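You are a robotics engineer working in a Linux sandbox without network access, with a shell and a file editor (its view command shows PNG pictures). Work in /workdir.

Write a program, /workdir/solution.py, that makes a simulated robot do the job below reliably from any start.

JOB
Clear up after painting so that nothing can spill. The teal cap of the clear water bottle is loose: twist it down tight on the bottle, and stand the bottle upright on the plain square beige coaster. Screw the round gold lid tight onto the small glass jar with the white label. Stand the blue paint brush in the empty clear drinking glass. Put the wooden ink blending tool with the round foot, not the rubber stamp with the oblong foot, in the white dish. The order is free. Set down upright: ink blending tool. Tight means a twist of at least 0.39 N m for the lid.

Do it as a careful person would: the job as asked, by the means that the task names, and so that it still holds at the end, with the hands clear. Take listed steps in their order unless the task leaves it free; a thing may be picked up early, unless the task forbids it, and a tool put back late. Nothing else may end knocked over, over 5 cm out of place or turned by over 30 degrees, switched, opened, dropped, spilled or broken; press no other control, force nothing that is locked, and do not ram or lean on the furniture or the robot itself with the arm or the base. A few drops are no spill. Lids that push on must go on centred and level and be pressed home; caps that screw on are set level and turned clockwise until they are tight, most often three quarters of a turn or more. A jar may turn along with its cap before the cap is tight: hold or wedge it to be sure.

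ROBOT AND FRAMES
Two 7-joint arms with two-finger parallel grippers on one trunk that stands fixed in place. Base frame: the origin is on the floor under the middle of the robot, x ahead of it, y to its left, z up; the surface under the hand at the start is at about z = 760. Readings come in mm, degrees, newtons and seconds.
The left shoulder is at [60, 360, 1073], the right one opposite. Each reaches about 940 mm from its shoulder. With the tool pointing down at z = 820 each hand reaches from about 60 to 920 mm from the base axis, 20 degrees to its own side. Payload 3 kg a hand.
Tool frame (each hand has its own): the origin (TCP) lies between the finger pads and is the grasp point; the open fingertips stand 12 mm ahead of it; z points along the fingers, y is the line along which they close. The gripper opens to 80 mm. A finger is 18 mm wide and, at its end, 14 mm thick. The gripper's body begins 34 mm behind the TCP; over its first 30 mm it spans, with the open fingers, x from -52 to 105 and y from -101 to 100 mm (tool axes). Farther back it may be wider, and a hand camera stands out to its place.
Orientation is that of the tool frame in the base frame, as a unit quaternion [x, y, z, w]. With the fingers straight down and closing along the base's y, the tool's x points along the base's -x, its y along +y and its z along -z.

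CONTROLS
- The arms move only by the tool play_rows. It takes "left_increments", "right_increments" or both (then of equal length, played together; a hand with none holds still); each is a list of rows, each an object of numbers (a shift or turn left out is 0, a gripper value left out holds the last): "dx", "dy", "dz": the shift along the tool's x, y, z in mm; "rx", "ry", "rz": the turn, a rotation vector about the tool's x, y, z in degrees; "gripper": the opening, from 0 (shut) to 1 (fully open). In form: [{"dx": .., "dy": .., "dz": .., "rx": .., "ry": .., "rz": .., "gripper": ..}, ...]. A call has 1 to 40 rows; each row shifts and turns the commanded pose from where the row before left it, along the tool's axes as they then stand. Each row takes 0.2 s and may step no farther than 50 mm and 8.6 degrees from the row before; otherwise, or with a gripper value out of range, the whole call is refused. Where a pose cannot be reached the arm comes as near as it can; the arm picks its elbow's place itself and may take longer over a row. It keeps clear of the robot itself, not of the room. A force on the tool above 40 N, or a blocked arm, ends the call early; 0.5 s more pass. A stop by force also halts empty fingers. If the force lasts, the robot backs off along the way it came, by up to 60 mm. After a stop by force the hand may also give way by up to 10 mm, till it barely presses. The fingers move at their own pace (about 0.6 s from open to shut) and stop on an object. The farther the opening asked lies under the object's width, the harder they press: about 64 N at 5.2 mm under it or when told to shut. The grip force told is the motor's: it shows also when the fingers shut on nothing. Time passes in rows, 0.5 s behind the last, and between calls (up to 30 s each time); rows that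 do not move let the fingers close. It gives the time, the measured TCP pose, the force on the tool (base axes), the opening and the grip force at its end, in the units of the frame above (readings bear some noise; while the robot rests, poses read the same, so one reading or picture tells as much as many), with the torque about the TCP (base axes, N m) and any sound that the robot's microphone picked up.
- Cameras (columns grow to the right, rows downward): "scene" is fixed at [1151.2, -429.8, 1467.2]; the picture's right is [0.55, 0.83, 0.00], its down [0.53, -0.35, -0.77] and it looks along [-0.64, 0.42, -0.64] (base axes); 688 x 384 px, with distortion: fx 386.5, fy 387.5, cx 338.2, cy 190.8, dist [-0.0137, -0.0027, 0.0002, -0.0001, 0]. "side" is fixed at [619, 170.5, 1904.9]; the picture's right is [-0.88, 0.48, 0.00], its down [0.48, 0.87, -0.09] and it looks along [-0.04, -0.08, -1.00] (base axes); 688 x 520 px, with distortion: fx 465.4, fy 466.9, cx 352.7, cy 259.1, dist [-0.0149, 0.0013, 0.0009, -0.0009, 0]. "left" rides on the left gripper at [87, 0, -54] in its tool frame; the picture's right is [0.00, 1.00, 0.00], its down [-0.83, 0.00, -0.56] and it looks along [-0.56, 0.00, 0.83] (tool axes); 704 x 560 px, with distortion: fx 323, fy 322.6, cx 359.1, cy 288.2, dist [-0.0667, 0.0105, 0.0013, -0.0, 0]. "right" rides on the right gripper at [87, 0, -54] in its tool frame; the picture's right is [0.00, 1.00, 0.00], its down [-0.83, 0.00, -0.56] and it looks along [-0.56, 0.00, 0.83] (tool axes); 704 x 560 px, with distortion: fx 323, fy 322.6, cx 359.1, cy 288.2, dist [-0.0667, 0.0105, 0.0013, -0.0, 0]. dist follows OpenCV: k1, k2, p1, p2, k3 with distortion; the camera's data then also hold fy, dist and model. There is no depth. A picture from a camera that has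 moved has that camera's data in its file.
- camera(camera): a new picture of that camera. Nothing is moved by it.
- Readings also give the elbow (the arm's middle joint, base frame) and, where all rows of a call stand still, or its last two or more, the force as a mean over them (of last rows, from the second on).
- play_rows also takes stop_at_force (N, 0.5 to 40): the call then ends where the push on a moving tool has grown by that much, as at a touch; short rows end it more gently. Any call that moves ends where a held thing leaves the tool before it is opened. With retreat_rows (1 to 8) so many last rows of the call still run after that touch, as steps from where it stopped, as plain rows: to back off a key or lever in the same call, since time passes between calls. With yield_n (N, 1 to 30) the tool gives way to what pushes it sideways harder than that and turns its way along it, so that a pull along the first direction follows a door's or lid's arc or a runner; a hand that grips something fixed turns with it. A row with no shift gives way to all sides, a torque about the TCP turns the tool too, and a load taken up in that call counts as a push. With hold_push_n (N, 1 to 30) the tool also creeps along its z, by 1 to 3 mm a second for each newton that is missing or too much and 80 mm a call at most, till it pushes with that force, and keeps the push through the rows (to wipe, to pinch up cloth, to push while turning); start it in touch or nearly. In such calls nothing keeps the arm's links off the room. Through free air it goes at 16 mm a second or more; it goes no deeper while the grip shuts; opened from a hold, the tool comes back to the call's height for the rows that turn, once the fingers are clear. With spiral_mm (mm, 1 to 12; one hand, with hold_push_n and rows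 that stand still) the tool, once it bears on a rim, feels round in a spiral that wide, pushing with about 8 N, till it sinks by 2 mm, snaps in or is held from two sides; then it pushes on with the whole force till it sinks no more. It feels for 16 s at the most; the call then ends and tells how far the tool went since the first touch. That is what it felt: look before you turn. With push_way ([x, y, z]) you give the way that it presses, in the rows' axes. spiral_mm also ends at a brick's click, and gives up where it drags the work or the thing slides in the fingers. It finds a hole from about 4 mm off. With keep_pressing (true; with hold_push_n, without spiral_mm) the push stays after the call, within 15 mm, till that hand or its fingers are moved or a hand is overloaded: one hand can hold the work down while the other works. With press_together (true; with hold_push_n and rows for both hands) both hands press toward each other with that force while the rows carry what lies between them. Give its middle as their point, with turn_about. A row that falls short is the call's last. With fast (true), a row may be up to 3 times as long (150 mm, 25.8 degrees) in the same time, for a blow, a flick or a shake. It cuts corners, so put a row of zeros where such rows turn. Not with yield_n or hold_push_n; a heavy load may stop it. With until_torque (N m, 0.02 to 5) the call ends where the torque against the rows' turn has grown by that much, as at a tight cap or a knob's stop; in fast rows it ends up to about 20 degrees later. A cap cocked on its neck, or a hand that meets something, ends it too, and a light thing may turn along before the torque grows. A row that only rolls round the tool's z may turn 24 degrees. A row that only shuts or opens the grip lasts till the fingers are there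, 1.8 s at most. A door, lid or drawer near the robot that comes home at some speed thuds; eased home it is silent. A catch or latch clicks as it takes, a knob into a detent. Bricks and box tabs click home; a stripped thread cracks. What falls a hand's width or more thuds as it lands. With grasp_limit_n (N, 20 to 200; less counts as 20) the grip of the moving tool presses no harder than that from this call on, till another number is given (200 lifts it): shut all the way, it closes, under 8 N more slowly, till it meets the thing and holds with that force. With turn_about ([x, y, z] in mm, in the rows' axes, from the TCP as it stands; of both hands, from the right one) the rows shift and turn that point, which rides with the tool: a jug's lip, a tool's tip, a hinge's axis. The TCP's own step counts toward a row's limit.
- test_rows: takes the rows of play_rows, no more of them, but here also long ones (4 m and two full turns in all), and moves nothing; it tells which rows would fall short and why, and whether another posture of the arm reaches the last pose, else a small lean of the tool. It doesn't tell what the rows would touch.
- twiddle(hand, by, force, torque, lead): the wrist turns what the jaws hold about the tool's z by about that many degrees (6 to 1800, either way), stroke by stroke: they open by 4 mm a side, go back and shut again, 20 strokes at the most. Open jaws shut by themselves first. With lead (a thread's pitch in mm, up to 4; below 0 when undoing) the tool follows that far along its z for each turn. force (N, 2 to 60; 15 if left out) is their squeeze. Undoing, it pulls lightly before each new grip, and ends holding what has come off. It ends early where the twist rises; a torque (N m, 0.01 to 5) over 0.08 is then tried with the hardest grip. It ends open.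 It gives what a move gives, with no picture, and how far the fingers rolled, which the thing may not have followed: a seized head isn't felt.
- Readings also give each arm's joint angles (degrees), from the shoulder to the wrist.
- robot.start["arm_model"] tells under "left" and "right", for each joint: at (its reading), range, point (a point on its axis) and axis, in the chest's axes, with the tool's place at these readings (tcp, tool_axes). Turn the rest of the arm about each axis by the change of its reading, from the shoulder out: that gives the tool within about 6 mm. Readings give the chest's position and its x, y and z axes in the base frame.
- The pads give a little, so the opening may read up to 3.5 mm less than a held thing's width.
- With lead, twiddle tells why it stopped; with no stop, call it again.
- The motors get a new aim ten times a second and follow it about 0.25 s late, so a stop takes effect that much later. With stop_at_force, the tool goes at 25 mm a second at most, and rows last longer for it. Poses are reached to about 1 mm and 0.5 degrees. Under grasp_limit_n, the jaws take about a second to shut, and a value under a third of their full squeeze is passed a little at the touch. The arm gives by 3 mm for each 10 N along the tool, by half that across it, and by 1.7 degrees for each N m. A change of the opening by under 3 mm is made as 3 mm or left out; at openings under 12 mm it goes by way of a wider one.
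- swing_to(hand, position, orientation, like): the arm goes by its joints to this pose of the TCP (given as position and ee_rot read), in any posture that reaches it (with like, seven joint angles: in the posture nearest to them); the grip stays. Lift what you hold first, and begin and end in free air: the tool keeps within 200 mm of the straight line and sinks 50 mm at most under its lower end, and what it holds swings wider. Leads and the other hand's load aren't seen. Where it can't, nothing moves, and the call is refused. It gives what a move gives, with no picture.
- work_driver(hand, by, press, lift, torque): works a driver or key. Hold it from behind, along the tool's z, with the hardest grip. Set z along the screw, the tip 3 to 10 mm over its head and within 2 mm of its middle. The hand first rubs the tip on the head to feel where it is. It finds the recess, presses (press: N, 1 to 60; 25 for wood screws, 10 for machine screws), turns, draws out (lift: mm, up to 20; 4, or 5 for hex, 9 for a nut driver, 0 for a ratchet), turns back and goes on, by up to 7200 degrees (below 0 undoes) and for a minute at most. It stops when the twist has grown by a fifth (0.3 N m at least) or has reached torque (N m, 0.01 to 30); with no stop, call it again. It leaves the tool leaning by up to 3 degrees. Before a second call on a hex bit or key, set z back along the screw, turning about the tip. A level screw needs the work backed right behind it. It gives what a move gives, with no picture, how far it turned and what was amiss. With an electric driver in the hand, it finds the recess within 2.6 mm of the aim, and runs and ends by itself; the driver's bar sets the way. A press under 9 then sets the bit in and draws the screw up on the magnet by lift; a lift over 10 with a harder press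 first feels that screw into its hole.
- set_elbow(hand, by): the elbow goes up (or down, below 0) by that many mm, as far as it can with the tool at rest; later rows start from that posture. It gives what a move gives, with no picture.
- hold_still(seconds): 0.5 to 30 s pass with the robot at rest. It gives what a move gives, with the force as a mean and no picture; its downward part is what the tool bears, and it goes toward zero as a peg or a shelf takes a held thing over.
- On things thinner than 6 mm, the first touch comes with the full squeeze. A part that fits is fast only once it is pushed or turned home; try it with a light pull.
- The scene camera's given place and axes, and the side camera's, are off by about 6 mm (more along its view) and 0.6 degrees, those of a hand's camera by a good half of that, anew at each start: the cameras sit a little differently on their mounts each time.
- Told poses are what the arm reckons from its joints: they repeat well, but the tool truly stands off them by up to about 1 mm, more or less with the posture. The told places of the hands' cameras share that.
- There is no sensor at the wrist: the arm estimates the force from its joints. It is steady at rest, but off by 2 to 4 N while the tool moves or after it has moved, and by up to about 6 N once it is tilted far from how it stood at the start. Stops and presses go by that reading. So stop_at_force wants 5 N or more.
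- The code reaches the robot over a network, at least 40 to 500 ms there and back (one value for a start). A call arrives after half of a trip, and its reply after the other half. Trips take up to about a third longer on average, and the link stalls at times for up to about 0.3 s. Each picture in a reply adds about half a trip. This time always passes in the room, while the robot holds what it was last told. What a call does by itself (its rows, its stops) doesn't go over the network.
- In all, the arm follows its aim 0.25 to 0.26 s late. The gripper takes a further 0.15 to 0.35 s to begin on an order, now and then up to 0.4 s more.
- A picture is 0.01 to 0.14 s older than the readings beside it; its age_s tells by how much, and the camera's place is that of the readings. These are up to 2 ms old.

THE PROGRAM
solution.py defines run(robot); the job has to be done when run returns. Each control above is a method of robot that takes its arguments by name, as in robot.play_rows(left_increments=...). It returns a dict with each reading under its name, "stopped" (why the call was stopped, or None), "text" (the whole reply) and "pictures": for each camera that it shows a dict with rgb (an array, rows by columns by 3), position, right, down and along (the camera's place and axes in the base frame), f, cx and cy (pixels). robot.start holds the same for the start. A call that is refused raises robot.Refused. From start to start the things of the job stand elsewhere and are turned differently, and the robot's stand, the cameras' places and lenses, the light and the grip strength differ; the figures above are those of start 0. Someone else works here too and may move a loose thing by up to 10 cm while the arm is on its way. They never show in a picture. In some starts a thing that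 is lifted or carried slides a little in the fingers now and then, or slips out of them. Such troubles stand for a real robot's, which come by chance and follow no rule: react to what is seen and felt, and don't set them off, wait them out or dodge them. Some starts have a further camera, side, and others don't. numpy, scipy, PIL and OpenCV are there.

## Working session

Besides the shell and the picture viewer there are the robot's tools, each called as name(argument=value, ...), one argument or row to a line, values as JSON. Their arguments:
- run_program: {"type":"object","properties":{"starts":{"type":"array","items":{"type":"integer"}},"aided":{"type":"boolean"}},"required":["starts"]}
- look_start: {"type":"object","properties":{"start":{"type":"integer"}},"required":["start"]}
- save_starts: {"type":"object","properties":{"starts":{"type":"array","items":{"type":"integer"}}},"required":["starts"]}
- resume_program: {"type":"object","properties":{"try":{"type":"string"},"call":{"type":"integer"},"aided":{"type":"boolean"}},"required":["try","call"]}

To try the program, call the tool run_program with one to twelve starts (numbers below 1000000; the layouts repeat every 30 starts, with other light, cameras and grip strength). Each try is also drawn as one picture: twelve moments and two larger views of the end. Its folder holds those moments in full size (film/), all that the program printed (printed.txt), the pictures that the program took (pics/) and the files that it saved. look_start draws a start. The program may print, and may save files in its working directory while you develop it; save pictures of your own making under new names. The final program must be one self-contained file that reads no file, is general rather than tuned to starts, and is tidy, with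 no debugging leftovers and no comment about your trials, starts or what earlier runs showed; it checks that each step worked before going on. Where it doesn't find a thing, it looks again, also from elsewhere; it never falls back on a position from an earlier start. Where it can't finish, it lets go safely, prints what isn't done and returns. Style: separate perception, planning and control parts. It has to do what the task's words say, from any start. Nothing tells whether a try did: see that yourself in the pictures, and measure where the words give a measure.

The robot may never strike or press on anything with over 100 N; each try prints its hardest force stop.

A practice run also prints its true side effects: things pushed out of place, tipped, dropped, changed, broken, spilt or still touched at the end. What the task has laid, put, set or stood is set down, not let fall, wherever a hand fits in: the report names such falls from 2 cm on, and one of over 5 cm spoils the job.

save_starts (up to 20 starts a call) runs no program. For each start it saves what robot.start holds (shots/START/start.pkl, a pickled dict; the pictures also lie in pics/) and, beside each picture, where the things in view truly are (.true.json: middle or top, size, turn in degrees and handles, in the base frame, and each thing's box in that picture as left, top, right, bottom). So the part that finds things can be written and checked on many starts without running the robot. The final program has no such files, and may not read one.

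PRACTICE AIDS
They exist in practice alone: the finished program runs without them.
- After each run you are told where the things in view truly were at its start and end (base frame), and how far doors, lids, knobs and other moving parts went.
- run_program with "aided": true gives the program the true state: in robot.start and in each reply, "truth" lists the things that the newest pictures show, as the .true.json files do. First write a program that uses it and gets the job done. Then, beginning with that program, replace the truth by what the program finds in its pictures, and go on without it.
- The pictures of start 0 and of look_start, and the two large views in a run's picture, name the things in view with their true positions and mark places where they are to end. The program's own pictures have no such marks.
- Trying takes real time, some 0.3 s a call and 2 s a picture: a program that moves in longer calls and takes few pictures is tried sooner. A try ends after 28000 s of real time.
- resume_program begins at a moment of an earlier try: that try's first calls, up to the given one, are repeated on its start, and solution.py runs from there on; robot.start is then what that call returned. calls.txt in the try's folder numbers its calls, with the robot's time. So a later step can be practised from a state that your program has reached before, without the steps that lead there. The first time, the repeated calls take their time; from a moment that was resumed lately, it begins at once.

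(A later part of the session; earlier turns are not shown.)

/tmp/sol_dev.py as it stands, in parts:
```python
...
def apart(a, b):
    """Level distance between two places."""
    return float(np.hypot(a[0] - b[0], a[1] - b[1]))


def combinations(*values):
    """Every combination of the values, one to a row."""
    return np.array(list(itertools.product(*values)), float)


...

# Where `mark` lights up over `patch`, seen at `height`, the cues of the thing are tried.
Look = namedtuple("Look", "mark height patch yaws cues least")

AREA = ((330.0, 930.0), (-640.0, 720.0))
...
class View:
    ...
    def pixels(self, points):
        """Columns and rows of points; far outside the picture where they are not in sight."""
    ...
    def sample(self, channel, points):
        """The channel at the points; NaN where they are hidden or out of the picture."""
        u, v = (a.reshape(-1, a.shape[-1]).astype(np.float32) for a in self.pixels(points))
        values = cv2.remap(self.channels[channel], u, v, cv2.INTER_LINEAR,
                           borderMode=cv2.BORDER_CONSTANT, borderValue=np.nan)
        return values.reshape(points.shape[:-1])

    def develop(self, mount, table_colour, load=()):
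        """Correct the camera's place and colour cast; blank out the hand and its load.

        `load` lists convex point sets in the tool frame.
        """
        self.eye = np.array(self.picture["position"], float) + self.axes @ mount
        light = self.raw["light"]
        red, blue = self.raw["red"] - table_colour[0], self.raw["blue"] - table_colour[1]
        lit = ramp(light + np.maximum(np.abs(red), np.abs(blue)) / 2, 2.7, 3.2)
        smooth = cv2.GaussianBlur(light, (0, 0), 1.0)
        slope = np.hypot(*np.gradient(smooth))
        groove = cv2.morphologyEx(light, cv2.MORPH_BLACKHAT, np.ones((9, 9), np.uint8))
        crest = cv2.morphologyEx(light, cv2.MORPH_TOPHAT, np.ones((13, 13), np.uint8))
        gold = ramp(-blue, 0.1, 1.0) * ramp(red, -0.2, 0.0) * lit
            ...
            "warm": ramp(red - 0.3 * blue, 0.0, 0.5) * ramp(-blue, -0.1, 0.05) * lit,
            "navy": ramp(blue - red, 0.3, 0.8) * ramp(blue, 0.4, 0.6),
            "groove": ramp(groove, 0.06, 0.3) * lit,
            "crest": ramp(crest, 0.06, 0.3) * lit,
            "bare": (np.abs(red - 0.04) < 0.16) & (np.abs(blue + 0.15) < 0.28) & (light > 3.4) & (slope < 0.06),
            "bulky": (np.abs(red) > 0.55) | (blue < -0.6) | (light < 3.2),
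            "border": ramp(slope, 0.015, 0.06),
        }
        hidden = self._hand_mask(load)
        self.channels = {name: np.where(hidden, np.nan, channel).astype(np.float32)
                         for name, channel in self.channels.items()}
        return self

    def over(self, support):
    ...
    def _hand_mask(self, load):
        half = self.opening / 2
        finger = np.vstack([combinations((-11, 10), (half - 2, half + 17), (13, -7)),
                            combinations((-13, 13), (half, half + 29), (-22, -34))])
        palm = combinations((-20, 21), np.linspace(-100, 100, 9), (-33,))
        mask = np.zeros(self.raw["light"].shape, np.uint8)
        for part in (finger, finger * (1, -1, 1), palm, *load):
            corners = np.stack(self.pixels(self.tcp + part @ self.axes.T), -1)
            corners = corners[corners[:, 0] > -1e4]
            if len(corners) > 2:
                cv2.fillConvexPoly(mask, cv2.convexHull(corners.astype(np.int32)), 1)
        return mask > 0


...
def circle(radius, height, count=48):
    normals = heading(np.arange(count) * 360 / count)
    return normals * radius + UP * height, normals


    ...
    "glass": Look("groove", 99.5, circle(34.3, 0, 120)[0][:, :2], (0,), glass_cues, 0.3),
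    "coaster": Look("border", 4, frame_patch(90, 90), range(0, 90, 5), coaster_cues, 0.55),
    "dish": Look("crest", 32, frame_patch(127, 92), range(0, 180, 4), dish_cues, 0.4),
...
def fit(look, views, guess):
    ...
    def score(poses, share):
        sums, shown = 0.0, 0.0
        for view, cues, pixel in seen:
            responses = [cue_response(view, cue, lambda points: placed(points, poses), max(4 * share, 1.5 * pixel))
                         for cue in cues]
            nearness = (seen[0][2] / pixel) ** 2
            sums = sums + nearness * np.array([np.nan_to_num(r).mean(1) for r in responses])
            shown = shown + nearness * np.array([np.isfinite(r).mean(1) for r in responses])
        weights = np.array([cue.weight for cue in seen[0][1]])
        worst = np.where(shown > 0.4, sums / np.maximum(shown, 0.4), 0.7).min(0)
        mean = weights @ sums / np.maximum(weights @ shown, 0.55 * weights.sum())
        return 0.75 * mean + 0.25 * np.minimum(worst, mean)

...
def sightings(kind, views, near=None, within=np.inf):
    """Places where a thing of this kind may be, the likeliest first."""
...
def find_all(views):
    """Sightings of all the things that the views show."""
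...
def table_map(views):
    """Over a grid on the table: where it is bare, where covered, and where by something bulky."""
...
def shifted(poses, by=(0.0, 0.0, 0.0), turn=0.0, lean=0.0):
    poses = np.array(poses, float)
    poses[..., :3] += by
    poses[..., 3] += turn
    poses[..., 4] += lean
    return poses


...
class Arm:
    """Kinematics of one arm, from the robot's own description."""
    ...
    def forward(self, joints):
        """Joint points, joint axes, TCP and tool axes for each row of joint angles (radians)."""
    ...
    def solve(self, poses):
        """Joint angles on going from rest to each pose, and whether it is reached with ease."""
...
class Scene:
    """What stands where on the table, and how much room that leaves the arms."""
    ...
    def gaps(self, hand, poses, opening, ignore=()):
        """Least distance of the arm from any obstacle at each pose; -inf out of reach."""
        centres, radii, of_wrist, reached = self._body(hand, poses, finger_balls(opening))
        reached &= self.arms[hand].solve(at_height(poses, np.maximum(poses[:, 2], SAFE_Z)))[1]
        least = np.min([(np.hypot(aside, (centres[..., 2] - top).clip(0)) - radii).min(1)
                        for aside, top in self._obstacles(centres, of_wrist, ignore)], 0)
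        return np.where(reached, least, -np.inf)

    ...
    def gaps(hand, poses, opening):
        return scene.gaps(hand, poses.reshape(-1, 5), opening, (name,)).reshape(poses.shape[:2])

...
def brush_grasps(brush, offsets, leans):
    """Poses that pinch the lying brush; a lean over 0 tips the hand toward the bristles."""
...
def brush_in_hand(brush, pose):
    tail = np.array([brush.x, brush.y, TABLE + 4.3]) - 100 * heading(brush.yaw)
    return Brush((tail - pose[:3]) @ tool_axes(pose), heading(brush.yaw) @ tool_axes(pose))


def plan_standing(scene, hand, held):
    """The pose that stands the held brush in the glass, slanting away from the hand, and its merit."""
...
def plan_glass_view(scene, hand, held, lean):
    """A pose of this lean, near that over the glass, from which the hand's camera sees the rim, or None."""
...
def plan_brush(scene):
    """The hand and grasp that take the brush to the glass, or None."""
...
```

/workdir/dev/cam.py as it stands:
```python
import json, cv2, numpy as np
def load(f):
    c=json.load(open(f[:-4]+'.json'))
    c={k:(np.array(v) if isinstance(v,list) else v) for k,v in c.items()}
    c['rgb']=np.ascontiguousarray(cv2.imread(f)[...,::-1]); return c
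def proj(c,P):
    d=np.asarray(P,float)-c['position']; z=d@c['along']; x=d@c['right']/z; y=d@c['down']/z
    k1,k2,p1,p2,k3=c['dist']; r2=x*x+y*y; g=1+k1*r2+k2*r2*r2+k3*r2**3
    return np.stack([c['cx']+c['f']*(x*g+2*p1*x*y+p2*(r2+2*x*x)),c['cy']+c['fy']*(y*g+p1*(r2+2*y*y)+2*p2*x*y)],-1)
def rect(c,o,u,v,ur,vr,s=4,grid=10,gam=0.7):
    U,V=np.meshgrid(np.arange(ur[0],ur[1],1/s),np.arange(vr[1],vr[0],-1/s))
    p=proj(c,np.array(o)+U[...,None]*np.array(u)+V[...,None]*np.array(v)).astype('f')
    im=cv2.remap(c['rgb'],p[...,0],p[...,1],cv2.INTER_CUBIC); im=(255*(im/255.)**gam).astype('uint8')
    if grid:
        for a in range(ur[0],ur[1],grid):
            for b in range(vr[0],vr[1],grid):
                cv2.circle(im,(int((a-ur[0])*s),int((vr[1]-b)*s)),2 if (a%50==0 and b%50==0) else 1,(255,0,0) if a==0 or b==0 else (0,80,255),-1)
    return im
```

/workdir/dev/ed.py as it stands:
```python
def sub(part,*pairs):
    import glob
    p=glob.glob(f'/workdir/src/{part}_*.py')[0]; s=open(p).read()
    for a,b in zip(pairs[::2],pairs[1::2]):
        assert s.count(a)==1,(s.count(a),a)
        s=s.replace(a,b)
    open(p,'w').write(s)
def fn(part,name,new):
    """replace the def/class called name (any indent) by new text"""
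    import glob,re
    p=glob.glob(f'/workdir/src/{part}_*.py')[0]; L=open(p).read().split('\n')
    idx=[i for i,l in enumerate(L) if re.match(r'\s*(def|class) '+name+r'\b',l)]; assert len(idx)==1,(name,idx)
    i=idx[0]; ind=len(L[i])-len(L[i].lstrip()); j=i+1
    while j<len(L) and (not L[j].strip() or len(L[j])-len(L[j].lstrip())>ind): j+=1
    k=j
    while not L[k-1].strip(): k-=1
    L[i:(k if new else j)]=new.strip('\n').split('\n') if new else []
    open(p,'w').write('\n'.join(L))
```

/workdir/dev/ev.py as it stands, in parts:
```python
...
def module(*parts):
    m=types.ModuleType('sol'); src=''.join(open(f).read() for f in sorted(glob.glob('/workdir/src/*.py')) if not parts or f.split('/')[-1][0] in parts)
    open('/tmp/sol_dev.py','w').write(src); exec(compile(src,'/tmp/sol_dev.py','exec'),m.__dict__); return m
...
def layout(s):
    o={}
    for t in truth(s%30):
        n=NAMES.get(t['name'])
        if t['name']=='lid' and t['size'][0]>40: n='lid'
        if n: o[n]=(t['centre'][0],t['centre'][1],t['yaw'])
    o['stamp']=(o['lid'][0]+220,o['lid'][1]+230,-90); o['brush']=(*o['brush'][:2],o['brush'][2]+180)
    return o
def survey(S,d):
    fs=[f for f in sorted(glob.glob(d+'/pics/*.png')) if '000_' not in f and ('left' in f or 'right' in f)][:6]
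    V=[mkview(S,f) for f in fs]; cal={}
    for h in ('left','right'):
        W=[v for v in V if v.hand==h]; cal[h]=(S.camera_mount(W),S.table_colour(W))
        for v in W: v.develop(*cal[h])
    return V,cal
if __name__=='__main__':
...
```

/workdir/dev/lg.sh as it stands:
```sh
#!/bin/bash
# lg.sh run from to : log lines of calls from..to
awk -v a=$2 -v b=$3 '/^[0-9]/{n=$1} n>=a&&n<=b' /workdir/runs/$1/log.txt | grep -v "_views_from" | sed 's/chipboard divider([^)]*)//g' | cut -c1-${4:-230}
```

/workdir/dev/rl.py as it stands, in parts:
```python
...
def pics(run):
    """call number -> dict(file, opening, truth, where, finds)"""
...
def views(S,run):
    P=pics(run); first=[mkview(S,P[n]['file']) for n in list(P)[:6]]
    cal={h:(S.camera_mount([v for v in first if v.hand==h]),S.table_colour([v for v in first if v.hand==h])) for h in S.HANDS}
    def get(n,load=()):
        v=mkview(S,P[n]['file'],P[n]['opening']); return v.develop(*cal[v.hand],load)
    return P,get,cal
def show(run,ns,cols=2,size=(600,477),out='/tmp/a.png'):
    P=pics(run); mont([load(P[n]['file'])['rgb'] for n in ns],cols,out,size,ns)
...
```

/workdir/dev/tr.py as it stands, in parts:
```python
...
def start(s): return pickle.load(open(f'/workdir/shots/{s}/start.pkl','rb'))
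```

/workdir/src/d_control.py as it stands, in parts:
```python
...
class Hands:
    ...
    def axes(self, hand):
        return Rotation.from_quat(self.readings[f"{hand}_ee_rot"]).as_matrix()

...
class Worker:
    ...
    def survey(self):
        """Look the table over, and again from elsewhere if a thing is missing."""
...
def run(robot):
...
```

```bash
cd /workdir; cat > /tmp/t.py <<'E'
import sys; sys.path.insert(0,'/workdir/dev')
from rl import *
import warnings; warnings.simplefilter('ignore')
S=module('a','b','c')
ims=[]
for d in sorted(glob.glob('runs/005_*')+glob.glob('runs/01[34]_*')):
    s=int(d.split('start')[-1]); V,cal=survey(S,d); L=layout(s); dx=L['lid'][0]-620
    def col(c,r):
        p=np.array([c[0],c[1],762])+S.circle(r,0,40)[0]
        return np.array([np.nanmedian([v.sample(ch,p) for v in V]) for ch in('light','red','blue')])
    c=L['coaster']; a,b=col(c,38),col(c,72); k=(883+dx,L['lid'][1]+86); e=col(k,25); g=col((k[0]-90,k[1]),20)
    print(s,a.round(2)[1:],(a-b).round(2),'card',e.round(2)[1:],(e-g).round(2))
P=pics('014_start59'); ks=list(P); i=[j for j,n in enumerate(ks) if n>126][0]
show('014_start59',ks[i:i+6],3,(500,398))
E
python3 /tmp/t.py
```

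```text
1 [0.  0.1] [0.4  0.   0.08] card [-0.04  0.18] [ 0.39 -0.03  0.21]
12 [0.   0.09] [0.32 0.01 0.11] card [-0.03  0.13] [ 0.15 -0.    0.17]
13 [0.01 0.1 ] [0.34 0.01 0.11] card [-0.03  0.17] [ 0.38  0.01 -0.  ]
15 [0.02 0.08] [0.47 0.01 0.08] card [-0.03  0.18] [ 0.38 -0.03  0.2 ]
19 [0.  0.1] [0.28 0.01 0.09] card [-0.03  0.15] [ 0.47 -0.03  0.23]
2 [0.01 0.09] [ 0.38 -0.    0.08] card [-0.03  0.16] [ 0.37 -0.    0.18]
20 [0.04 0.04] [0.36 0.02 0.1 ] card [-0.03  0.15] [ 0.43 -0.02  0.23]
24 [0.   0.09] [ 0.41 -0.    0.08] card [-0.03  0.15] [ 0.51 -0.03  0.25]
3 [-0.02  0.19] [ 0.35 -0.01  0.1 ] card [-0.02  0.19] [ 0.39 -0.02  0.21]
5 [ 0.07 -0.08] [0.22 0.01 0.07] card [-0.02  0.14] [ 0.14  0.03 -0.1 ]
7 [0.05 0.02] [0.27 0.01 0.1 ] card [-0.03  0.17] [ 0.42 -0.02  0.2 ]
9 [-0.    0.14] [ 0.36 -0.    0.09] card [-0.02  0.13] [ 0.3  -0.02  0.16]
31 [0.   0.11] [0.4  0.01 0.1 ] card [-0.04  0.18] [ 0.37 -0.03  0.19]
6 [0.04 0.03] [0.32 0.01 0.13] card [-0.02  0.17] [ 0.38 -0.02  0.22]
9 [-0.    0.14] [ 0.37 -0.    0.08] card [-0.02  0.13] [ 0.27 -0.02  0.17]
32 [0.02 0.08] [0.43 0.   0.07] card [-0.03  0.15] [ 0.33 -0.01  0.15]
34 [0.   0.12] [ 0.49 -0.01  0.12] card [-0.03  0.18] [ 0.37 -0.03  0.23]
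41 [ 0.06 -0.04] [0.24 0.02 0.03] card [-0.03  0.21] [ 0.42 -0.03  0.24]
42 [-0.    0.08] [0.29 0.   0.1 ] card [-0.03  0.12] [ 0.17 -0.    0.17]
43 [0.01 0.12] [0.35 0.01 0.13] card [-0.03  0.18] [ 0.27  0.01 -0.04]
44 [0.   0.12] [0.31 0.   0.08] card [-0.03  0.18] [ 0.53 -0.03  0.22]
51 [0.02 0.05] [0.27 0.02 0.08] card [-0.04  0.15] [ 0.44 -0.04  0.26]
59 [-0.    0.11] [0.38 0.   0.08] card [-0.03  0.15] [ 0.56 -0.03  0.22]
```

View /tmp/a.png

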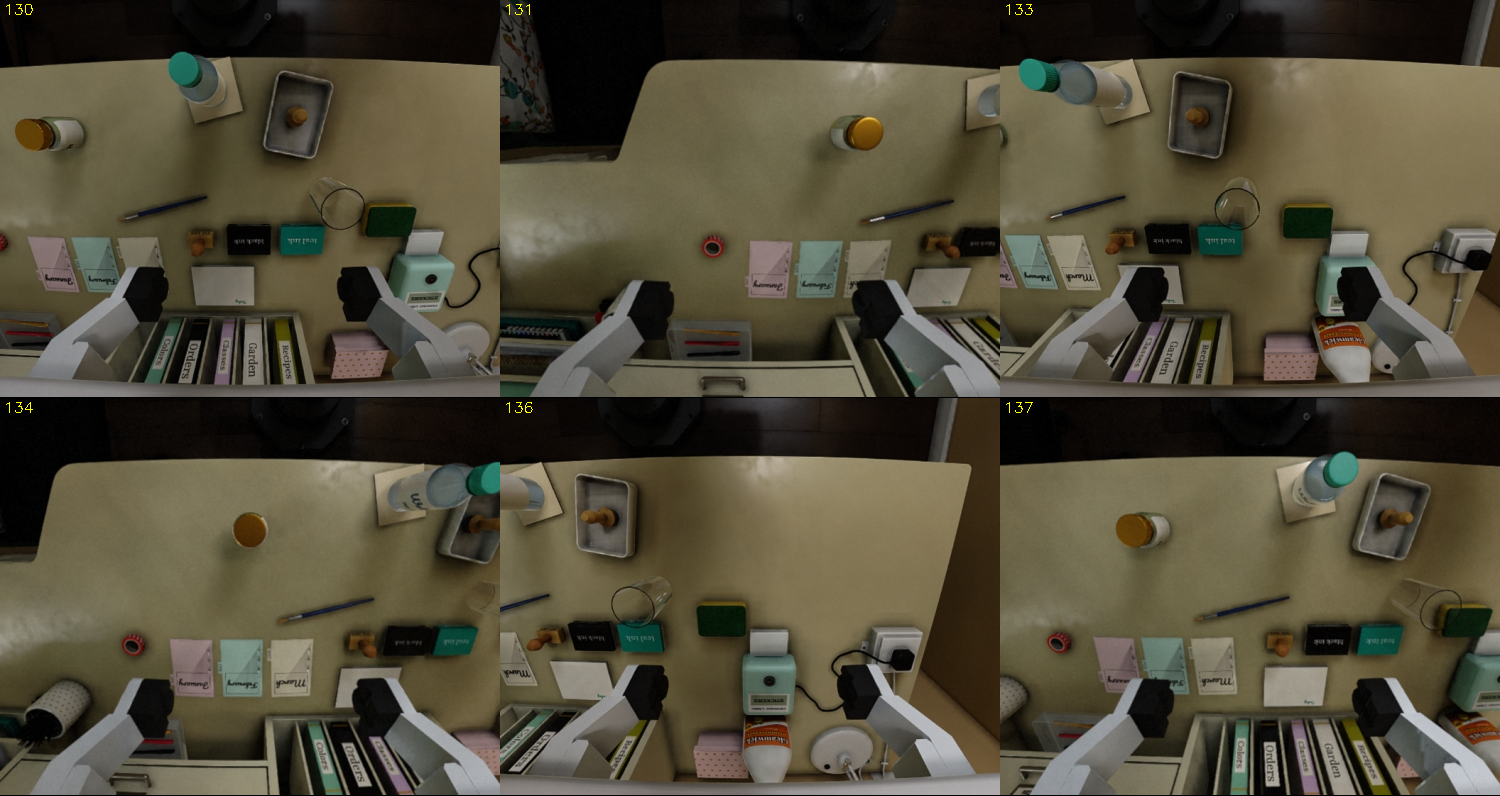

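```bash
cd /workdir; cp -r src /tmp/src_ctx2; python3 - <<'E'
import sys; sys.path.insert(0,'dev')
from ed import *
sub('b','''# Where `mark` lights up over `patch`, seen at `height`, the cues of the thing are tried.
Look = namedtuple("Look", "mark height patch yaws cues least")''','''# Where `mark` lights up over `patch`, seen at `height`, the cues of the thing are tried.
# Their score has to reach `least`; the weakest cue makes up the share `strictness` of it.
Look = namedtuple("Look", "mark height patch yaws cues least strictness", defaults=(0.25,))''',
'return 0.75 * mean + 0.25 * np.minimum(worst, mean)','return mean - look.strictness * np.maximum(mean - worst, 0)',
'coaster_cues, 0.55),','coaster_cues, 0.45, 0.6),',
'''        hidden = self._hand_mask(load)
        self.channels = {name: np.where(hidden, np.nan, channel).astype(np.float32)
                         for name, channel in self.channels.items()}
        return self
''','''        half = self.opening / 2
        finger = np.vstack([combinations((-11, 10), (half - 2, half + 17), (13, -7)),
                            combinations((-13, 13), (half, half + 29), (-22, -34))])
        palm = combinations((-20, 21), np.linspace(-100, 100, 9), (-33,))
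        return self.without([self.tcp + part @ self.axes.T for part in (finger, finger * (1, -1, 1), palm)])
''',
'''    def develop(self, mount, table_colour, load=()):
        """Correct the camera's place and colour cast; blank out the hand and its load.

        `load` lists convex point sets in the tool frame.
        """
''','''    def developed(self, mount, table_colour):
        """The view with the camera's place and colour cast corrected, and the hand blanked out."""
''')
fn('b','_hand_mask','''
    def without(self, bodies):
        """The same view, with what these convex point sets hide blanked out."""
        mask = np.zeros(self.raw["light"].shape, np.uint8)
        for body in bodies:
            corners = np.stack(self.pixels(body), -1)
            corners = corners[corners[:, 0] > -1e4]
            if len(corners) > 2:
                cv2.fillConvexPoly(mask, cv2.convexHull(corners.astype(np.int32)), 1)
        view = copy.copy(self)
        view.channels = {name: np.where(mask, np.nan, channel).astype(np.float32)
                         for name, channel in self.channels.items()}
        return view
''')
E
sed -i 's/for v in W: v.develop(\*cal\[h\])/pass/; s/^    return V,cal/    return [v.developed(*cal[v.hand]) for v in V],cal/' dev/ev.py
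sed -i 's/return v.develop(\*cal\[v.hand\],load)/return v.developed(*cal[v.hand]).without(load)/' dev/rl.py
cat >> dev/rl.py <<'E'
def surveys(S,run):
    P,get,cal=views(S,run); g=[]; last=None
    for n,p in P.items():
        if '_views_from' in p['where']:
            g.append(n)
            if len(g)==6: yield g[0],[get(k) for k in g],P[g[-1]]['truth']; g=[]
        else: g=[]
E
cat > /tmp/t.py <<'E'
import sys; sys.path.insert(0,'/workdir/dev')
from rl import *
import warnings; warnings.simplefilter('ignore')
from multiprocessing import Pool
S=module('a','b','c')
def one(V,c,b):
    V=[v.without([np.array([b[0],b[1],760])+np.vstack([S.circle(r,h,16)[0] for r,h in((31,0),(31,125),(19,180))])]) for v in V]
    F=S.sightings('coaster',V); g=[f.score for f in F if S.apart(f,c)<10]; bad=[f.score for f in F if S.apart(f,c)>25]
    return '%02d/%02d'%(100*max(g+[0]),100*max(bad+[0]))
def job(d):
    if '005' in d:
        s=int(d.split('start')[-1]); V,cal=survey(S,d); L=layout(s); return d+' '+one(V,L['coaster'],L['bottle'])
    return d+' '+' '.join(one(V,T['coaster'],T['bottle']) for n,V,T in surveys(S,d[5:]))
for r in Pool(4).map(job,sorted(glob.glob('runs/005_*')+glob.glob('runs/01[34]_*'))): print(r)
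E
nproc; time python3 /tmp/t.py
```

```text
2
runs/005_start1 82/44
runs/005_start12 81/43
runs/005_start13 71/43
runs/005_start15 80/43
runs/005_start19 83/46
runs/005_start2 88/47
runs/005_start20 82/44
runs/005_start24 70/46
runs/005_start3 83/43
runs/005_start5 86/39
runs/005_start7 80/38
runs/005_start9 79/38
runs/013_start31 81/47 81/47 76/48 00/48 00/47
runs/013_start6 68/42 70/40 00/43 00/41 00/41 00/41
runs/013_start9 82/40 83/42 79/37 00/38 77/40
runs/014_start32 89/45 89/44 00/45 00/45 00/43
runs/014_start34 87/43 88/44 79/44 78/43 00/44 00/44
runs/014_start41 92/43 92/43 00/43 00/42 00/42 00/42
runs/014_start42 69/43 68/45 81/43 85/43 76/45 82/44 79/42
runs/014_start43 84/42 85/43 76/42 78/42 77/43
runs/014_start44 83/49 84/48 00/47 00/48 84/49 82/50 79/49
runs/014_start51 81/41 81/40 84/42 80/41 83/40
runs/014_start59 73/45 72/48 75/46 64/43 62/43 71/47 69/48 67/47 66/49 67/51 73/51
real	0m53.536s
user	1m38.492s
sys	0m4.650s
```

```bash
cd /workdir; dev/lg.sh 014_start44 187 198 300; dev/lg.sh 014_start34 202 213 300; cat > /tmp/t.py <<'E'
import sys; sys.path.insert(0,'/workdir/dev')
from rl import *
import warnings; warnings.simplefilter('ignore')
S=module('a','b','c')
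for run,k in(('014_start44',170),('014_start59',280),('014_start34',185)):
    s=int(run.split('start')[1]); st=start(s%30); arms={h:S.Arm(st['arm_model'][h],st['chest position'],st['chest axes']) for h in S.HANDS}
    n,V,T=[x for x in surveys(S,run) if x[0]>k][0]
    sc=S.Scene(arms,S.find_all(V),*S.table_map(V)); print(run,{k:np.round(v[:3]).tolist() for k,v in sc.things.items()})
    p=S.plan_brush(sc); print(p)
    held=S.brush_in_hand(sc.things['brush'],p[1]); print(S.plan_standing(sc,p[0],held),S.plan_glass_view(sc,p[0],held,p[1][4]))
    for hand in S.HANDS:
      G=S.brush_grasps(sc.things['brush'],(25,40,62),(0,15,28))
      print(hand,' '.join('%d/%d:%.0f,%.0f'%(g[3],g[4],gap,S.plan_standing(sc,hand,S.brush_in_hand(sc.things['brush'],g))[1]) for g,gap in zip(G,sc.gaps(hand,G,28,('brush',))) if gap>0))
E
python3 /tmp/t.py
```

```text
187 410s survey.straighten  R[630.0 -40.4 1125.2|180 15] F0 -0 -0 Tz0.05/-0.04 o80.1 J19 29 11 68 2 97 30 
188 413s hover.travel  L[329.8 599.8 1120.7|180 -0] F0 -0 -1 Tz0.03/0.07 o80.1 J-18 -38 -20 145 -13 72 -30 R[679.0 -292.4 1018.0|119 -15] F1 0 -0 Tz0.07/0.03 o45.1 J15 13 -6 111 -16 52 80 
189 416s travel.move  R[679.5 -293.3 837.3|119 -15] F1 0 0 Tz-0.08/-0.04 o45.1 J13 31 -6 114 -22 32 88 
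190 0s confirm.look_at CAM 
  FIND brush 699.8 -332.4 119.8 s0.69 err 3.8 -5.4
191 419s put_brush_away.take_brush  R[679.8 -298.2 800.7|120 -15] F1 -2 0 Tz-0.01/0.02 o29.0 
192 421s take_brush.approach  R[680.3 -297.7 775.2|120 -15] F1 -1 0 Tz-0.02/0.01 o29.0 
193 424s take_brush.squeeze  R[680.3 -297.4 775.1|120 -15] F0 -0 1 Tz-0.01/0.05 o7.3 brush(696 -327 765 -60 0)
  TROUBLE there is no room for the hand at the glass
194 425s let_go.set_down  R[679.8 -297.7 783.3|120 -15] F2 -1 -0 Tz-0.15/0.06 o7.3 brush(696 -327 773 -60 0)
195 428s set_down.feel_down  R[681.5 -297.1 775.1|120 -15] F1 1 1 Tz-0.06/0.06 o7.3 J14 39 -8 112 -23 25 89 brush(698 -326 765 -60 1) !! TOUCH
196 430s set_down.set_opening  R[680.4 -297.5 775.1|120 -15] F0 -0 0 Tz0.01/0.05 o28.4 brush(697 -327 764 -60 0)
197 432s set_down.move  R[681.0 -297.8 809.8|120 -15] F0 1 -0 Tz-0.02/0.06 o28.4 
198 434s rise.move  R[681.0 -297.6 1017.4|120 -15] F1 -1 -1 Tz-0.02/0.04 o28.4 
202 446s carry.move  R[693.4 -359.1 787.8|254 15] F-0 0 2 Tz0.28/-0.13 o7.3 brush(681 -399 777 -106 0)
203 454s carry.move  R[564.8 164.1 1011.4|180 15] F0 0 2 Tz0.03/-0.17 o7.3 J38 47 9 56 4 88 44 brush(521 165 1000 180 0)
204 0s carry_to.look_at CAM brush(522 164 1000 180 0)
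  FIND glass 669.7 234.8 0.0 s0.87 err 0.7 0.8
205 459s put_brush_away.move  R[683.1 245.0 1091.8|220 -58] F-0 0 0 Tz-0.03/0.04 o6.9 J42 43 0 77 -28 3 29 brush(681 245 1047 -142 75)
206 461s put_brush_away.move  R[684.3 244.3 1015.9|220 -58] F1 -0 2 Tz0.01/0.00 o6.9 brush(682 244 971 -142 75)
207 466s _run_code.put_brush_away  R[683.6 244.7 914.2|220 -58] F0 1 1 Tz0.09/-0.15 o6.9 J51 61 -16 73 -24 -12 37 bottle(505 162 849 -145 5) brush(681 244 867 -141 75) cap(507 168 928 -50 5) !! the right forearm leant on something, up to 14 N
208 469s put_brush_away.feel_down  R[683.8 245.2 912.5|220 -58] F1 0 2 Tz0.13/-0.15 o6.9 J51 61 -15 72 -24 -12 36 bottle(506 163 849 -145 6) brush(681 244 865 -141 74) cap(508 170 928 -50 6) !! TOUCH
209 471s put_brush_away.feel_down  R[684.0 245.2 912.0|220 -58] F1 2 2 Tz0.12/-0.21 o6.9 bottle(506 163 849 -144 6) brush(681 244 865 -140 74) cap(509 171 928 -49 6) !! TOUCH
210 472s put_brush_away.set_opening  R[683.6 244.6 911.7|220 -58] F0 1 0 Tz-0.07/-0.21 o49.8 bottle(506 164 849 -144 6) brush(690 248 856 -145 60) cap(508 172 929 -49 6)
211 474s put_brush_away.move  R[663.8 228.3 928.3|220 -58] F2 1 -0 Tz0.31/-0.22 o49.8 bottle(503 155 848 -144 0) cap(503 155 927 -49 0)
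212 476s put_brush_away.move  R[664.1 228.3 1079.7|220 -58] F1 3 0 Tz-0.11/-0.22 o49.8 
014_start44 {'bottle': [524.0, 75.0, 0.0], 'glass': [673.0, 276.0, 0.0], 'dish': [503.0, 383.0, 157.0], 'coaster': [520.0, 77.0, 13.0], 'brush': [699.0, -328.0, 479.0], 'closed jar': [692.0, -160.0, 0.0], 'stamp': [788.0, 11.0, 92.0], 'tool': [501.0, 383.0, 0.0]}
['right', array([ 679.6770392 , -292.78655853,  775.5910718 ,  118.9375    ,
        -15.        ])]
(array([679.07903703, 292.53850628, 906.18385574,  70.        ,
        58.        ]), 21.875) None
left 
right 118/0:34,1 298/0:66,-inf 118/-15:27,15 298/15:54,-inf 118/-28:26,-inf 298/28:32,17 118/0:29,-inf 298/0:55,-inf 118/-15:25,22 298/15:41,-inf 118/-28:21,-inf 298/28:21,19 118/0:27,-inf 298/0:38,-inf 118/-15:19,22 298/15:19,8 298/28:1,-inf
014_start59 {'bottle': [836.0, -135.0, 0.0], 'glass': [689.0, 261.0, 0.0], 'dish': [546.0, 193.0, 169.0], 'coaster': [505.0, 45.0, 14.0], 'brush': [660.0, -38.0, 284.0], 'closed jar': [569.0, -223.0, 0.0], 'stamp': [790.0, 8.0, 85.0], 'tool': [548.0, 192.0, 0.0]}
['right', array([669.76497926, -77.18066635, 775.5910718 , 104.125     ,
        15.        ])]
(array([700.07623695, 274.18816058, 906.18385574, 230.        ,
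       -58.        ]), 22.0) None
left 104/0:29,18 104/0:38,14 104/0:48,8
right 104/0:29,-inf 284/0:29,5 104/15:36,18 284/-15:36,18 104/28:37,18 284/-28:37,18 104/0:38,-inf 284/0:38,-inf 104/15:45,22 284/-15:45,22 104/28:29,22 284/-28:29,-inf 104/0:48,8 284/0:48,-inf 104/15:32,22 284/-15:32,22 104/28:21,22 284/-28:21,-inf
014_start34 {'bottle': [503.0, 155.0, 0.0], 'glass': [670.0, 234.0, 0.0], 'dish': [517.0, 396.0, 58.0], 'coaster': [504.0, 155.0, 32.0], 'brush': [680.0, -398.0, 74.0], 'closed jar': [573.0, -214.0, 0.0], 'stamp': [790.0, 11.0, 89.0], 'tool': [515.0, 397.0, 0.0]}
['right', array([ 691.64186379, -359.70971061,  775.5910718 ,  253.5       ,
         15.        ])]
(array([683.28191058, 245.48248695, 906.18385574, 220.        ,
       -58.        ]), 21.875) [ 565.15625  164.46875 1010.       180.        15.     ]
left 
right 73/0:39,2 253/0:39,18 253/15:50,17 253/28:56,17 73/0:49,7 253/0:49,14 253/15:60,22 253/28:52,21 73/0:60,18 253/0:60,8 253/15:50,22 253/28:40,22
```

```bash
cd /workdir; cat > /tmp/t.py <<'E'
import sys; sys.path.insert(0,'/workdir/dev')
from rl import *
np.set_printoptions(suppress=True,precision=2,linewidth=150)
S=module('a','b','c')
st=start(34); arms={h:S.Arm(st['arm_model'][h],st['chest position'],st['chest axes']) for h in S.HANDS}
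a=arms['right']; print(np.degrees(a.limits).T)
J,ok=a.solve(np.array([[683.6,244.7,914.2,220,-58]])); print(np.degrees(J))
for j in (J,np.radians([[51,61,-16,73,-24,-12,37]])):
    p,ax,tcp,tool=a.forward(j); print(np.hstack([p[0],ax[0]]),tcp)
E
python3 /tmp/t.py; ls runs/014_start34/film; grep -h "leant\|forearm\|wrist " runs/*/log.txt | cut -c1-40,150-330 | head
```

```text
[[-164.  -99. -164.    6. -164.  -33. -209.]
 [ 164.   99.  164.  174.  164.  179.  119.]]
[[ 48.93  61.73 -17.59  66.61 -52.39  -9.86  65.34]]
[[  59.83 -360.11 1072.8     0.      0.      1.  ]
 [  59.83 -360.11 1072.8    -0.75    0.66    0.  ]
 [ 242.76 -150.29 1222.39    0.58    0.66    0.47]
 [ 285.99 -138.65 1153.13   -0.62    0.73   -0.27]
 [ 585.66   58.1   992.73    0.71    0.39   -0.58]
 [ 585.66   58.1   992.73   -0.64    0.01   -0.77]
 [ 618.67  190.15  967.2     0.65    0.55   -0.53]] [[683.6 244.7 914.2]]
[[  59.83 -360.11 1072.8     0.      0.      1.  ]
 [  59.83 -360.11 1072.8    -0.78    0.63    0.  ]
 [ 233.84 -145.33 1225.95    0.55    0.68    0.48]
 [ 275.67 -129.81 1156.59   -0.66    0.71   -0.24]
 [ 554.99   64.8   960.76    0.65    0.38   -0.66]
 [ 554.99   64.8   960.76   -0.76    0.41   -0.51]
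 [ 619.03  187.56  963.15    0.65    0.54   -0.53]] [[683.79 241.96 909.79]]
00_0s.png
01_28s.png
02_47s.png
03_79s.png
04_110s.png
05_140s.png
06_165s.png
07_212s.png
08_271s.png
09_341s.png
10_404s.png
11_495s.png
207 466s _run_code.put_brush_away  R[6831 244 867 -141 75) cap(507 168 928 -50 5) !! the right forearm leant on something, up to 14 N
```

```bash
cd /workdir; cat > dev/post.py <<'E'
import sys; sys.path.insert(0,'/workdir/dev')
from rl import *
np.set_printoptions(suppress=True,precision=0,linewidth=170)
S=module('a','b','c'); R=[]
for d in sys.argv[1:]:
    st=start(int(d.split('start')[1])%30); arms={h[0].upper():S.Arm(st['arm_model'][h],st['chest position'],st['chest axes']) for h in S.HANDS}
    for l in open(d+'/log.txt'):
        for h,p,a,j in re.findall(r'([LR])\[([^|]*)\|([^\]]*)\] F[^o]*o[\d.]+ J((?:-?\d+ ?){7})',l):
            p=np.array((p+' '+a).split(),float); j=np.radians(np.array(j.split(),float))
            if p[2]>960: continue
            P=np.array([S.shifted(p,turn=t) for t in(-360,0,360)]); J,ok=arms[h].solve(P); k=np.argmin(np.abs(J-j).sum(1))
            w=arms[h].forward(np.array([J[k],j]))[0]
            R.append((np.degrees(J[k,5]),np.linalg.norm(w[0,5]-w[1,5]),np.linalg.norm(w[0,3]-w[1,3]),np.degrees(np.abs(J[k]-j)[[4,6]]),p[3:],l.split()[2],d[5:]))
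for lo,hi in((-40,-10),(-10,10),(10,20),(20,30),(30,45),(45,60),(60,180)):
    e=[r[1] for r in R if lo<=r[0]<hi]
    if e: print(lo,hi,len(e),np.percentile(e,[50,90,100]))
for r in sorted(R,key=lambda r:-r[1])[:16]: print('%.0f %.0f %.0f'%r[:3],*r[3:])
E
python3 dev/post.py runs/01[34]_*
```

```text
-10 10 22 [56. 71. 90.]
10 20 28 [42. 58. 65.]
20 30 48 [ 8. 30. 41.]
30 45 100 [ 9. 25. 43.]
45 60 62 [10. 23. 44.]
60 180 50 [ 6. 13. 43.]
3 90 91 [72. 57.] [130. -30.] twist_stroke.move 014_start43
3 83 87 [72. 57.] [130. -30.] twist_stroke.move 014_start43
-1 71 93 [62. 47.] [118. -30.] twist_stroke.move 014_start41
-0 71 98 [62. 47.] [117. -30.] tighten.twist_stroke 014_start41
8 67 76 [55. 41.] [150. -15.] stand_on.set_down 014_start34
7 66 103 [57. 40.] [110. -30.] twist_stroke.move 014_start51
11 65 92 [57. 40.] [120. -30.] twist_stroke.move 014_start34
3 63 100 [56. 40.] [111. -30.] tighten.twist_stroke 014_start41
11 63 88 [56. 39.] [120. -30.] twist_stroke.move 014_start34
6 62 70 [57. 44.] [150. -15.] set_down.feel_down 014_start34
11 60 85 [54. 37.] [120. -30.] twist_stroke.move 014_start59
-8 59 24 [41. 38.] [220. -58.] _run_code.put_brush_away 014_start34
-8 59 26 [41. 39.] [220. -58.] put_brush_away.feel_down 014_start34
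9 58 89 [49. 35.] [100. -30.] tighten.approach 014_start43
11 58 85 [53. 37.] [120. -30.] twist_stroke.move 014_start59
11 57 91 [57. 39.] [120. -30.] twist_stroke.move 014_start34
```

```bash
cd /workdir; dev/lg.sh 014_start41 116 150 200 | grep -E "jar\(|lid\("; for r in runs/01[34]_*; do echo $r $(grep -o "[ ]jar([-0-9 ]*)" $r/log.txt | awk 'NF==5' | sed -n '1p;$p') $(grep -E "roll_down" $r/log.txt | grep -o " jar([-0-9 ]*)"); done; ls runs/014_start41; grep -il "turned" runs/*/*.txt | head
```

```text
116 244s put_lid_on.feel_down  R[555.7 -63.4 855.1|20 -0] F0 -0 1 Tz0.00/0.25 o46.0 J-15 34 46 119 -37 42 -145 jar(555 -64 804 -78 0) lid(555 -64 847 150 0) !! TOUCH
118 253s put_lid_on.roll_down  R[557.2 -62.3 852.9|148 -1] F1 0 10 Tz-0.08/0.15 o46.0 J28 24 3 121 -3 34 65 jar(559 -63 804 -99 0) lid(558 -63 845 -82 1)
119 254s put_lid_on.roll_down  R[556.9 -62.7 853.0|148 -0] F2 1 6 Tz-0.08/0.19 o46.0 jar(559 -63 804 -99 1)
120 257s roll_down.set_opening  R[556.7 -62.6 852.9|148 -0] F0 -0 -0 Tz-0.08/0.17 o65.7 jar(559 -63 804 -99 0) lid(559 -63 845 -82 0)
138 295s tighten.twist_stroke  L[558.2 -59.8 849.4|111 -30] F-1 0 0 Tz0.17/0.16 o46.0 J43 31 0 115 65 14 -87 jar(559 -62 804 -99 0) lid(559 -62 845 -90 0) !! stopped in row 5 (left hand): the torque g
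139 297s tighten.twist_stroke  L[558.5 -59.9 849.4|108 -30] F0 -2 -1 Tz0.25/0.06 o46.0 lid(559 -62 845 -94 0)
140 298s tighten.twist_stroke  L[558.7 -59.7 849.5|104 -30] F-0 -1 1 Tz0.27/0.07 o46.0 lid(559 -62 844 -97 0)
141 299s tighten.twist_stroke  L[558.8 -59.9 849.5|101 -30] F1 0 1 Tz0.21/0.06 o46.0 jar(559 -63 804 -99 0) lid(559 -63 844 -101 0)
142 301s tighten.twist_stroke  L[558.8 -60.0 849.5|97 -30] F1 3 0 Tz0.27/0.07 o46.0 lid(559 -63 844 -104 0)
143 302s tighten.twist_stroke  L[558.6 -59.8 849.5|94 -30] F3 1 0 Tz0.23/0.05 o46.0 lid(559 -63 844 -108 0)
144 303s tighten.twist_stroke  L[559.0 -59.6 849.4|90 -30] F3 -2 -1 Tz0.20/0.01 o46.0 jar(559 -62 804 -99 0) lid(559 -62 844 -111 0)
145 305s tighten.twist_stroke  L[559.1 -60.0 849.4|87 -30] F1 2 0 Tz0.33/-0.06 o46.0 jar(559 -63 804 -99 0) lid(559 -63 844 -115 0)
146 306s tighten.twist_stroke  L[558.9 -59.6 849.3|84 -30] F4 -2 -0 Tz0.40/-0.14 o46.0 jar(559 -62 804 -99 0) lid(558 -62 844 -118 0)
147 308s tighten.twist_stroke  L[559.2 -59.8 849.3|80 -30] F4 -1 -1 Tz0.53/-0.16 o46.0 jar(559 -62 804 -100 0) lid(559 -62 844 -121 0)
148 309s tighten.twist_stroke  L[559.4 -60.0 849.2|77 -30] F2 0 1 Tz0.78/-0.27 o46.0 jar(559 -63 804 -100 0) lid(559 -63 844 -125 0)
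149 310s tighten.twist_stroke  L[559.6 -59.9 849.2|74 -30] F4 0 0 Tz0.81/-0.28 o46.0 jar(559 -62 804 -100 0) lid(559 -62 844 -128 0)
150 312s tighten.twist_stroke  L[559.9 -59.7 849.1|70 -30] F3 -2 1 Tz0.90/-0.44 o46.0 jar(559 -62 804 -101 0) lid(559 -62 844 -132 0)
runs/013_start31 jar(483 -287 804 141 0) jar(477 -286 804 132 0) jar(480 -286 804 141 1) jar(482 -286 804 131 0) jar(481 -286 804 131 0)
runs/013_start6 jar(611 -266 804 67 0) jar(610 -268 804 58 0) jar(611 -268 804 62 0) jar(611 -267 804 62 0)
runs/013_start9 jar(734 -275 804 -6 0) jar(738 -274 804 -20 0) jar(735 -276 804 -6 0) jar(737 -275 804 -19 0)
runs/014_start32 jar(547 -2 804 -123 0) jar(546 -9 804 -136 0) jar(547 -1 804 -123 0) jar(547 -2 804 -127 0) jar(546 -2 804 -127 1) jar(547 -2 804 -127 0)
runs/014_start34 jar(667 93 804 146 0) jar(571 -216 804 -76 0)
runs/014_start41 jar(556 -64 804 -78 0) jar(559 -60 804 -106 0) jar(559 -63 804 -99 0) jar(559 -63 804 -99 1) jar(559 -63 804 -99 0)
runs/014_start42 jar(643 -295 804 9 0) jar(645 -295 804 -7 0) jar(642 -295 804 8 1) jar(646 -295 804 -7 0) jar(645 -296 804 -7 0) jar(645 -295 804 -7 0)
runs/014_start43 jar(510 -36 804 -156 0) jar(513 -35 804 -165 0) jar(511 -34 804 -156 0) jar(513 -34 804 -163 0) jar(512 -35 804 -163 1) jar(512 -34 804 -163 0)
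runs/014_start44 jar(692 -159 804 115 0) jar(692 -161 804 104 0) jar(692 -159 804 113 0)
runs/014_start51 jar(633 -48 804 155 0) jar(636 -48 804 142 0) jar(635 -46 804 146 0)
runs/014_start59 jar(503 -142 804 -142 0) jar(569 -220 804 104 0)
calls.txt
film
film.png
log.txt
pics
printed.txt
solution.py
runs/006_start10/printed.txt
```

```bash
cd /workdir; dev/lg.sh 014_start41 44 72 200 | cut -d' ' -f1,3- | sed 's/ J[-0-9 ]* / /'
```

```text
44 close_bottle.roll_down  L[616.6 163.7 927.7|240 0] F-2 1 12 Tz0.18/-0.03 o30.8 cap(616 163 926 40 0)
45 close_bottle.roll_down  L[616.3 162.9 925.1|8 -0] F-3 1 13 Tz0.06/0.01 o30.8 bottle(616 163 844 39 0) cap(617 163 924 168 0)
46 close_bottle.roll_down  L[616.1 163.1 925.0|8 -0] F0 -0 4 Tz0.05/-0.04 o30.8 cap(616 163 924 168 0)
47 roll_down.set_opening  L[616.0 163.1 925.0|8 -0] F1 -0 -1 Tz0.06/-0.04 o55.9 
48 roll_down.move  L[616.3 163.8 958.1|8 -0] F0 1 -1 Tz-0.01/-0.04 o55.9 
49 rise.move  L[616.5 163.6 1009.9|8 0] F-1 2 -2 Tz0.01/-0.04 o55.9 
50 tighten.travel  L[330.1 600.6 1118.7|180 0] F1 2 1 Tz-0.01/-0.02 o55.9 R[618.7 161.7 1020.6|110 15] F0 0 -1 Tz-0.02/-0.01 o80.2 J28 41 18 69 2 65 110 
51 travel.move  R[615.7 163.7 1010.9|110 15] F1 1 0 Tz0.07/-0.04 o80.2 
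52 confirm.look_at CAM 
 FIND bottle 615.4 164.8 0.0 s0.91 err -0.6 1.8
53 tighten.travel  R[631.1 122.8 1051.0|110 83] F1 2 -1 Tz0.01/0.09 o80.2 
54 tighten.travel  L[587.3 244.4 1076.6|110 -30] F0 -2 1 Tz0.13/0.10 o55.9 R[630.6 123.1 1051.9|110 83] F2 2 -1 Tz0.10/0.13 o80.2 J-9 50 50 86 56 60 63 
55 travel.move  R[631.1 123.1 864.9|110 83] F1 2 -0 Tz0.23/0.18 o80.2 
56 confirm.look_at CAM 
 FIND bottle 615.8 165.7 0.0 s0.69 err -0.2 2.7
57 tighten.approach  R[616.4 161.2 860.3|110 83] F2 1 -0 Tz0.22/0.18 o80.2 
58 tighten.squeeze  R[616.6 161.1 860.5|110 83] F2 2 -0 Tz0.22/0.16 o54.3 
59 tighten.move  L[609.6 183.1 962.8|110 -30] F-1 2 -0 Tz0.16/0.17 o55.9 
60 tighten.approach  L[614.5 164.7 927.7|110 -30] F1 -2 -0 Tz0.22/0.14 o55.9 
61 twist_stroke.move  L[614.9 164.4 927.9|140 -30] F0 1 1 Tz-0.02/0.21 o55.9 
62 twist_stroke.squeeze  L[614.7 164.0 928.0|140 -30] F1 1 1 Tz-0.05/0.16 o30.4 
63 tighten.twist_stroke  L[615.0 164.4 927.8|123 -30] F-1 0 -0 Tz0.09/0.18 o30.4 bottle(616 163 844 38 0) cap(616 163 924 151 0) !! stopped in row 8 (left hand): the torq
64 tighten.twist_stroke  L[615.2 164.5 927.8|121 -30] F-1 -0 1 Tz0.42/-0.07 o30.4 cap(616 163 924 148 0)
65 tighten.twist_stroke  L[615.1 164.5 927.7|117 -30] F0 1 0 Tz0.52/-0.20 o30.4 cap(616 163 924 145 0)
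66 tighten.twist_stroke  L[615.2 164.9 927.9|114 -30] F1 2 1 Tz0.57/-0.26 o30.4 bottle(616 163 844 37 0) cap(616 163 924 141 0)
67 tighten.twist_stroke  L[615.2 164.7 927.9|110 -30] F2 1 0 Tz0.58/-0.29 o30.4 bottle(616 163 844 35 0) cap(616 163 924 138 0)
68 tighten.twist_stroke  L[615.5 164.9 927.9|107 -30] F3 1 0 Tz0.63/-0.41 o30.4 cap(616 163 924 134 0)
69 tighten.twist_stroke  L[615.4 164.8 927.8|104 -30] F2 1 1 Tz0.82/-0.58 o30.4 bottle(616 163 844 34 0) cap(616 163 924 131 0)
70 tighten.set_opening  L[615.1 165.1 927.6|103 -30] F-1 -0 -0 Tz0.29/0.08 o56.2 bottle(616 163 844 36 0) cap(616 163 924 133 0)
71 tighten.move  L[610.9 184.4 962.6|103 -30] F-1 1 -1 Tz0.14/0.09 o56.2 
72 tighten.move  L[578.6 262.6 1109.8|110 -30] F-1 -0 -0 Tz0.08/0.09 o56.2 
```

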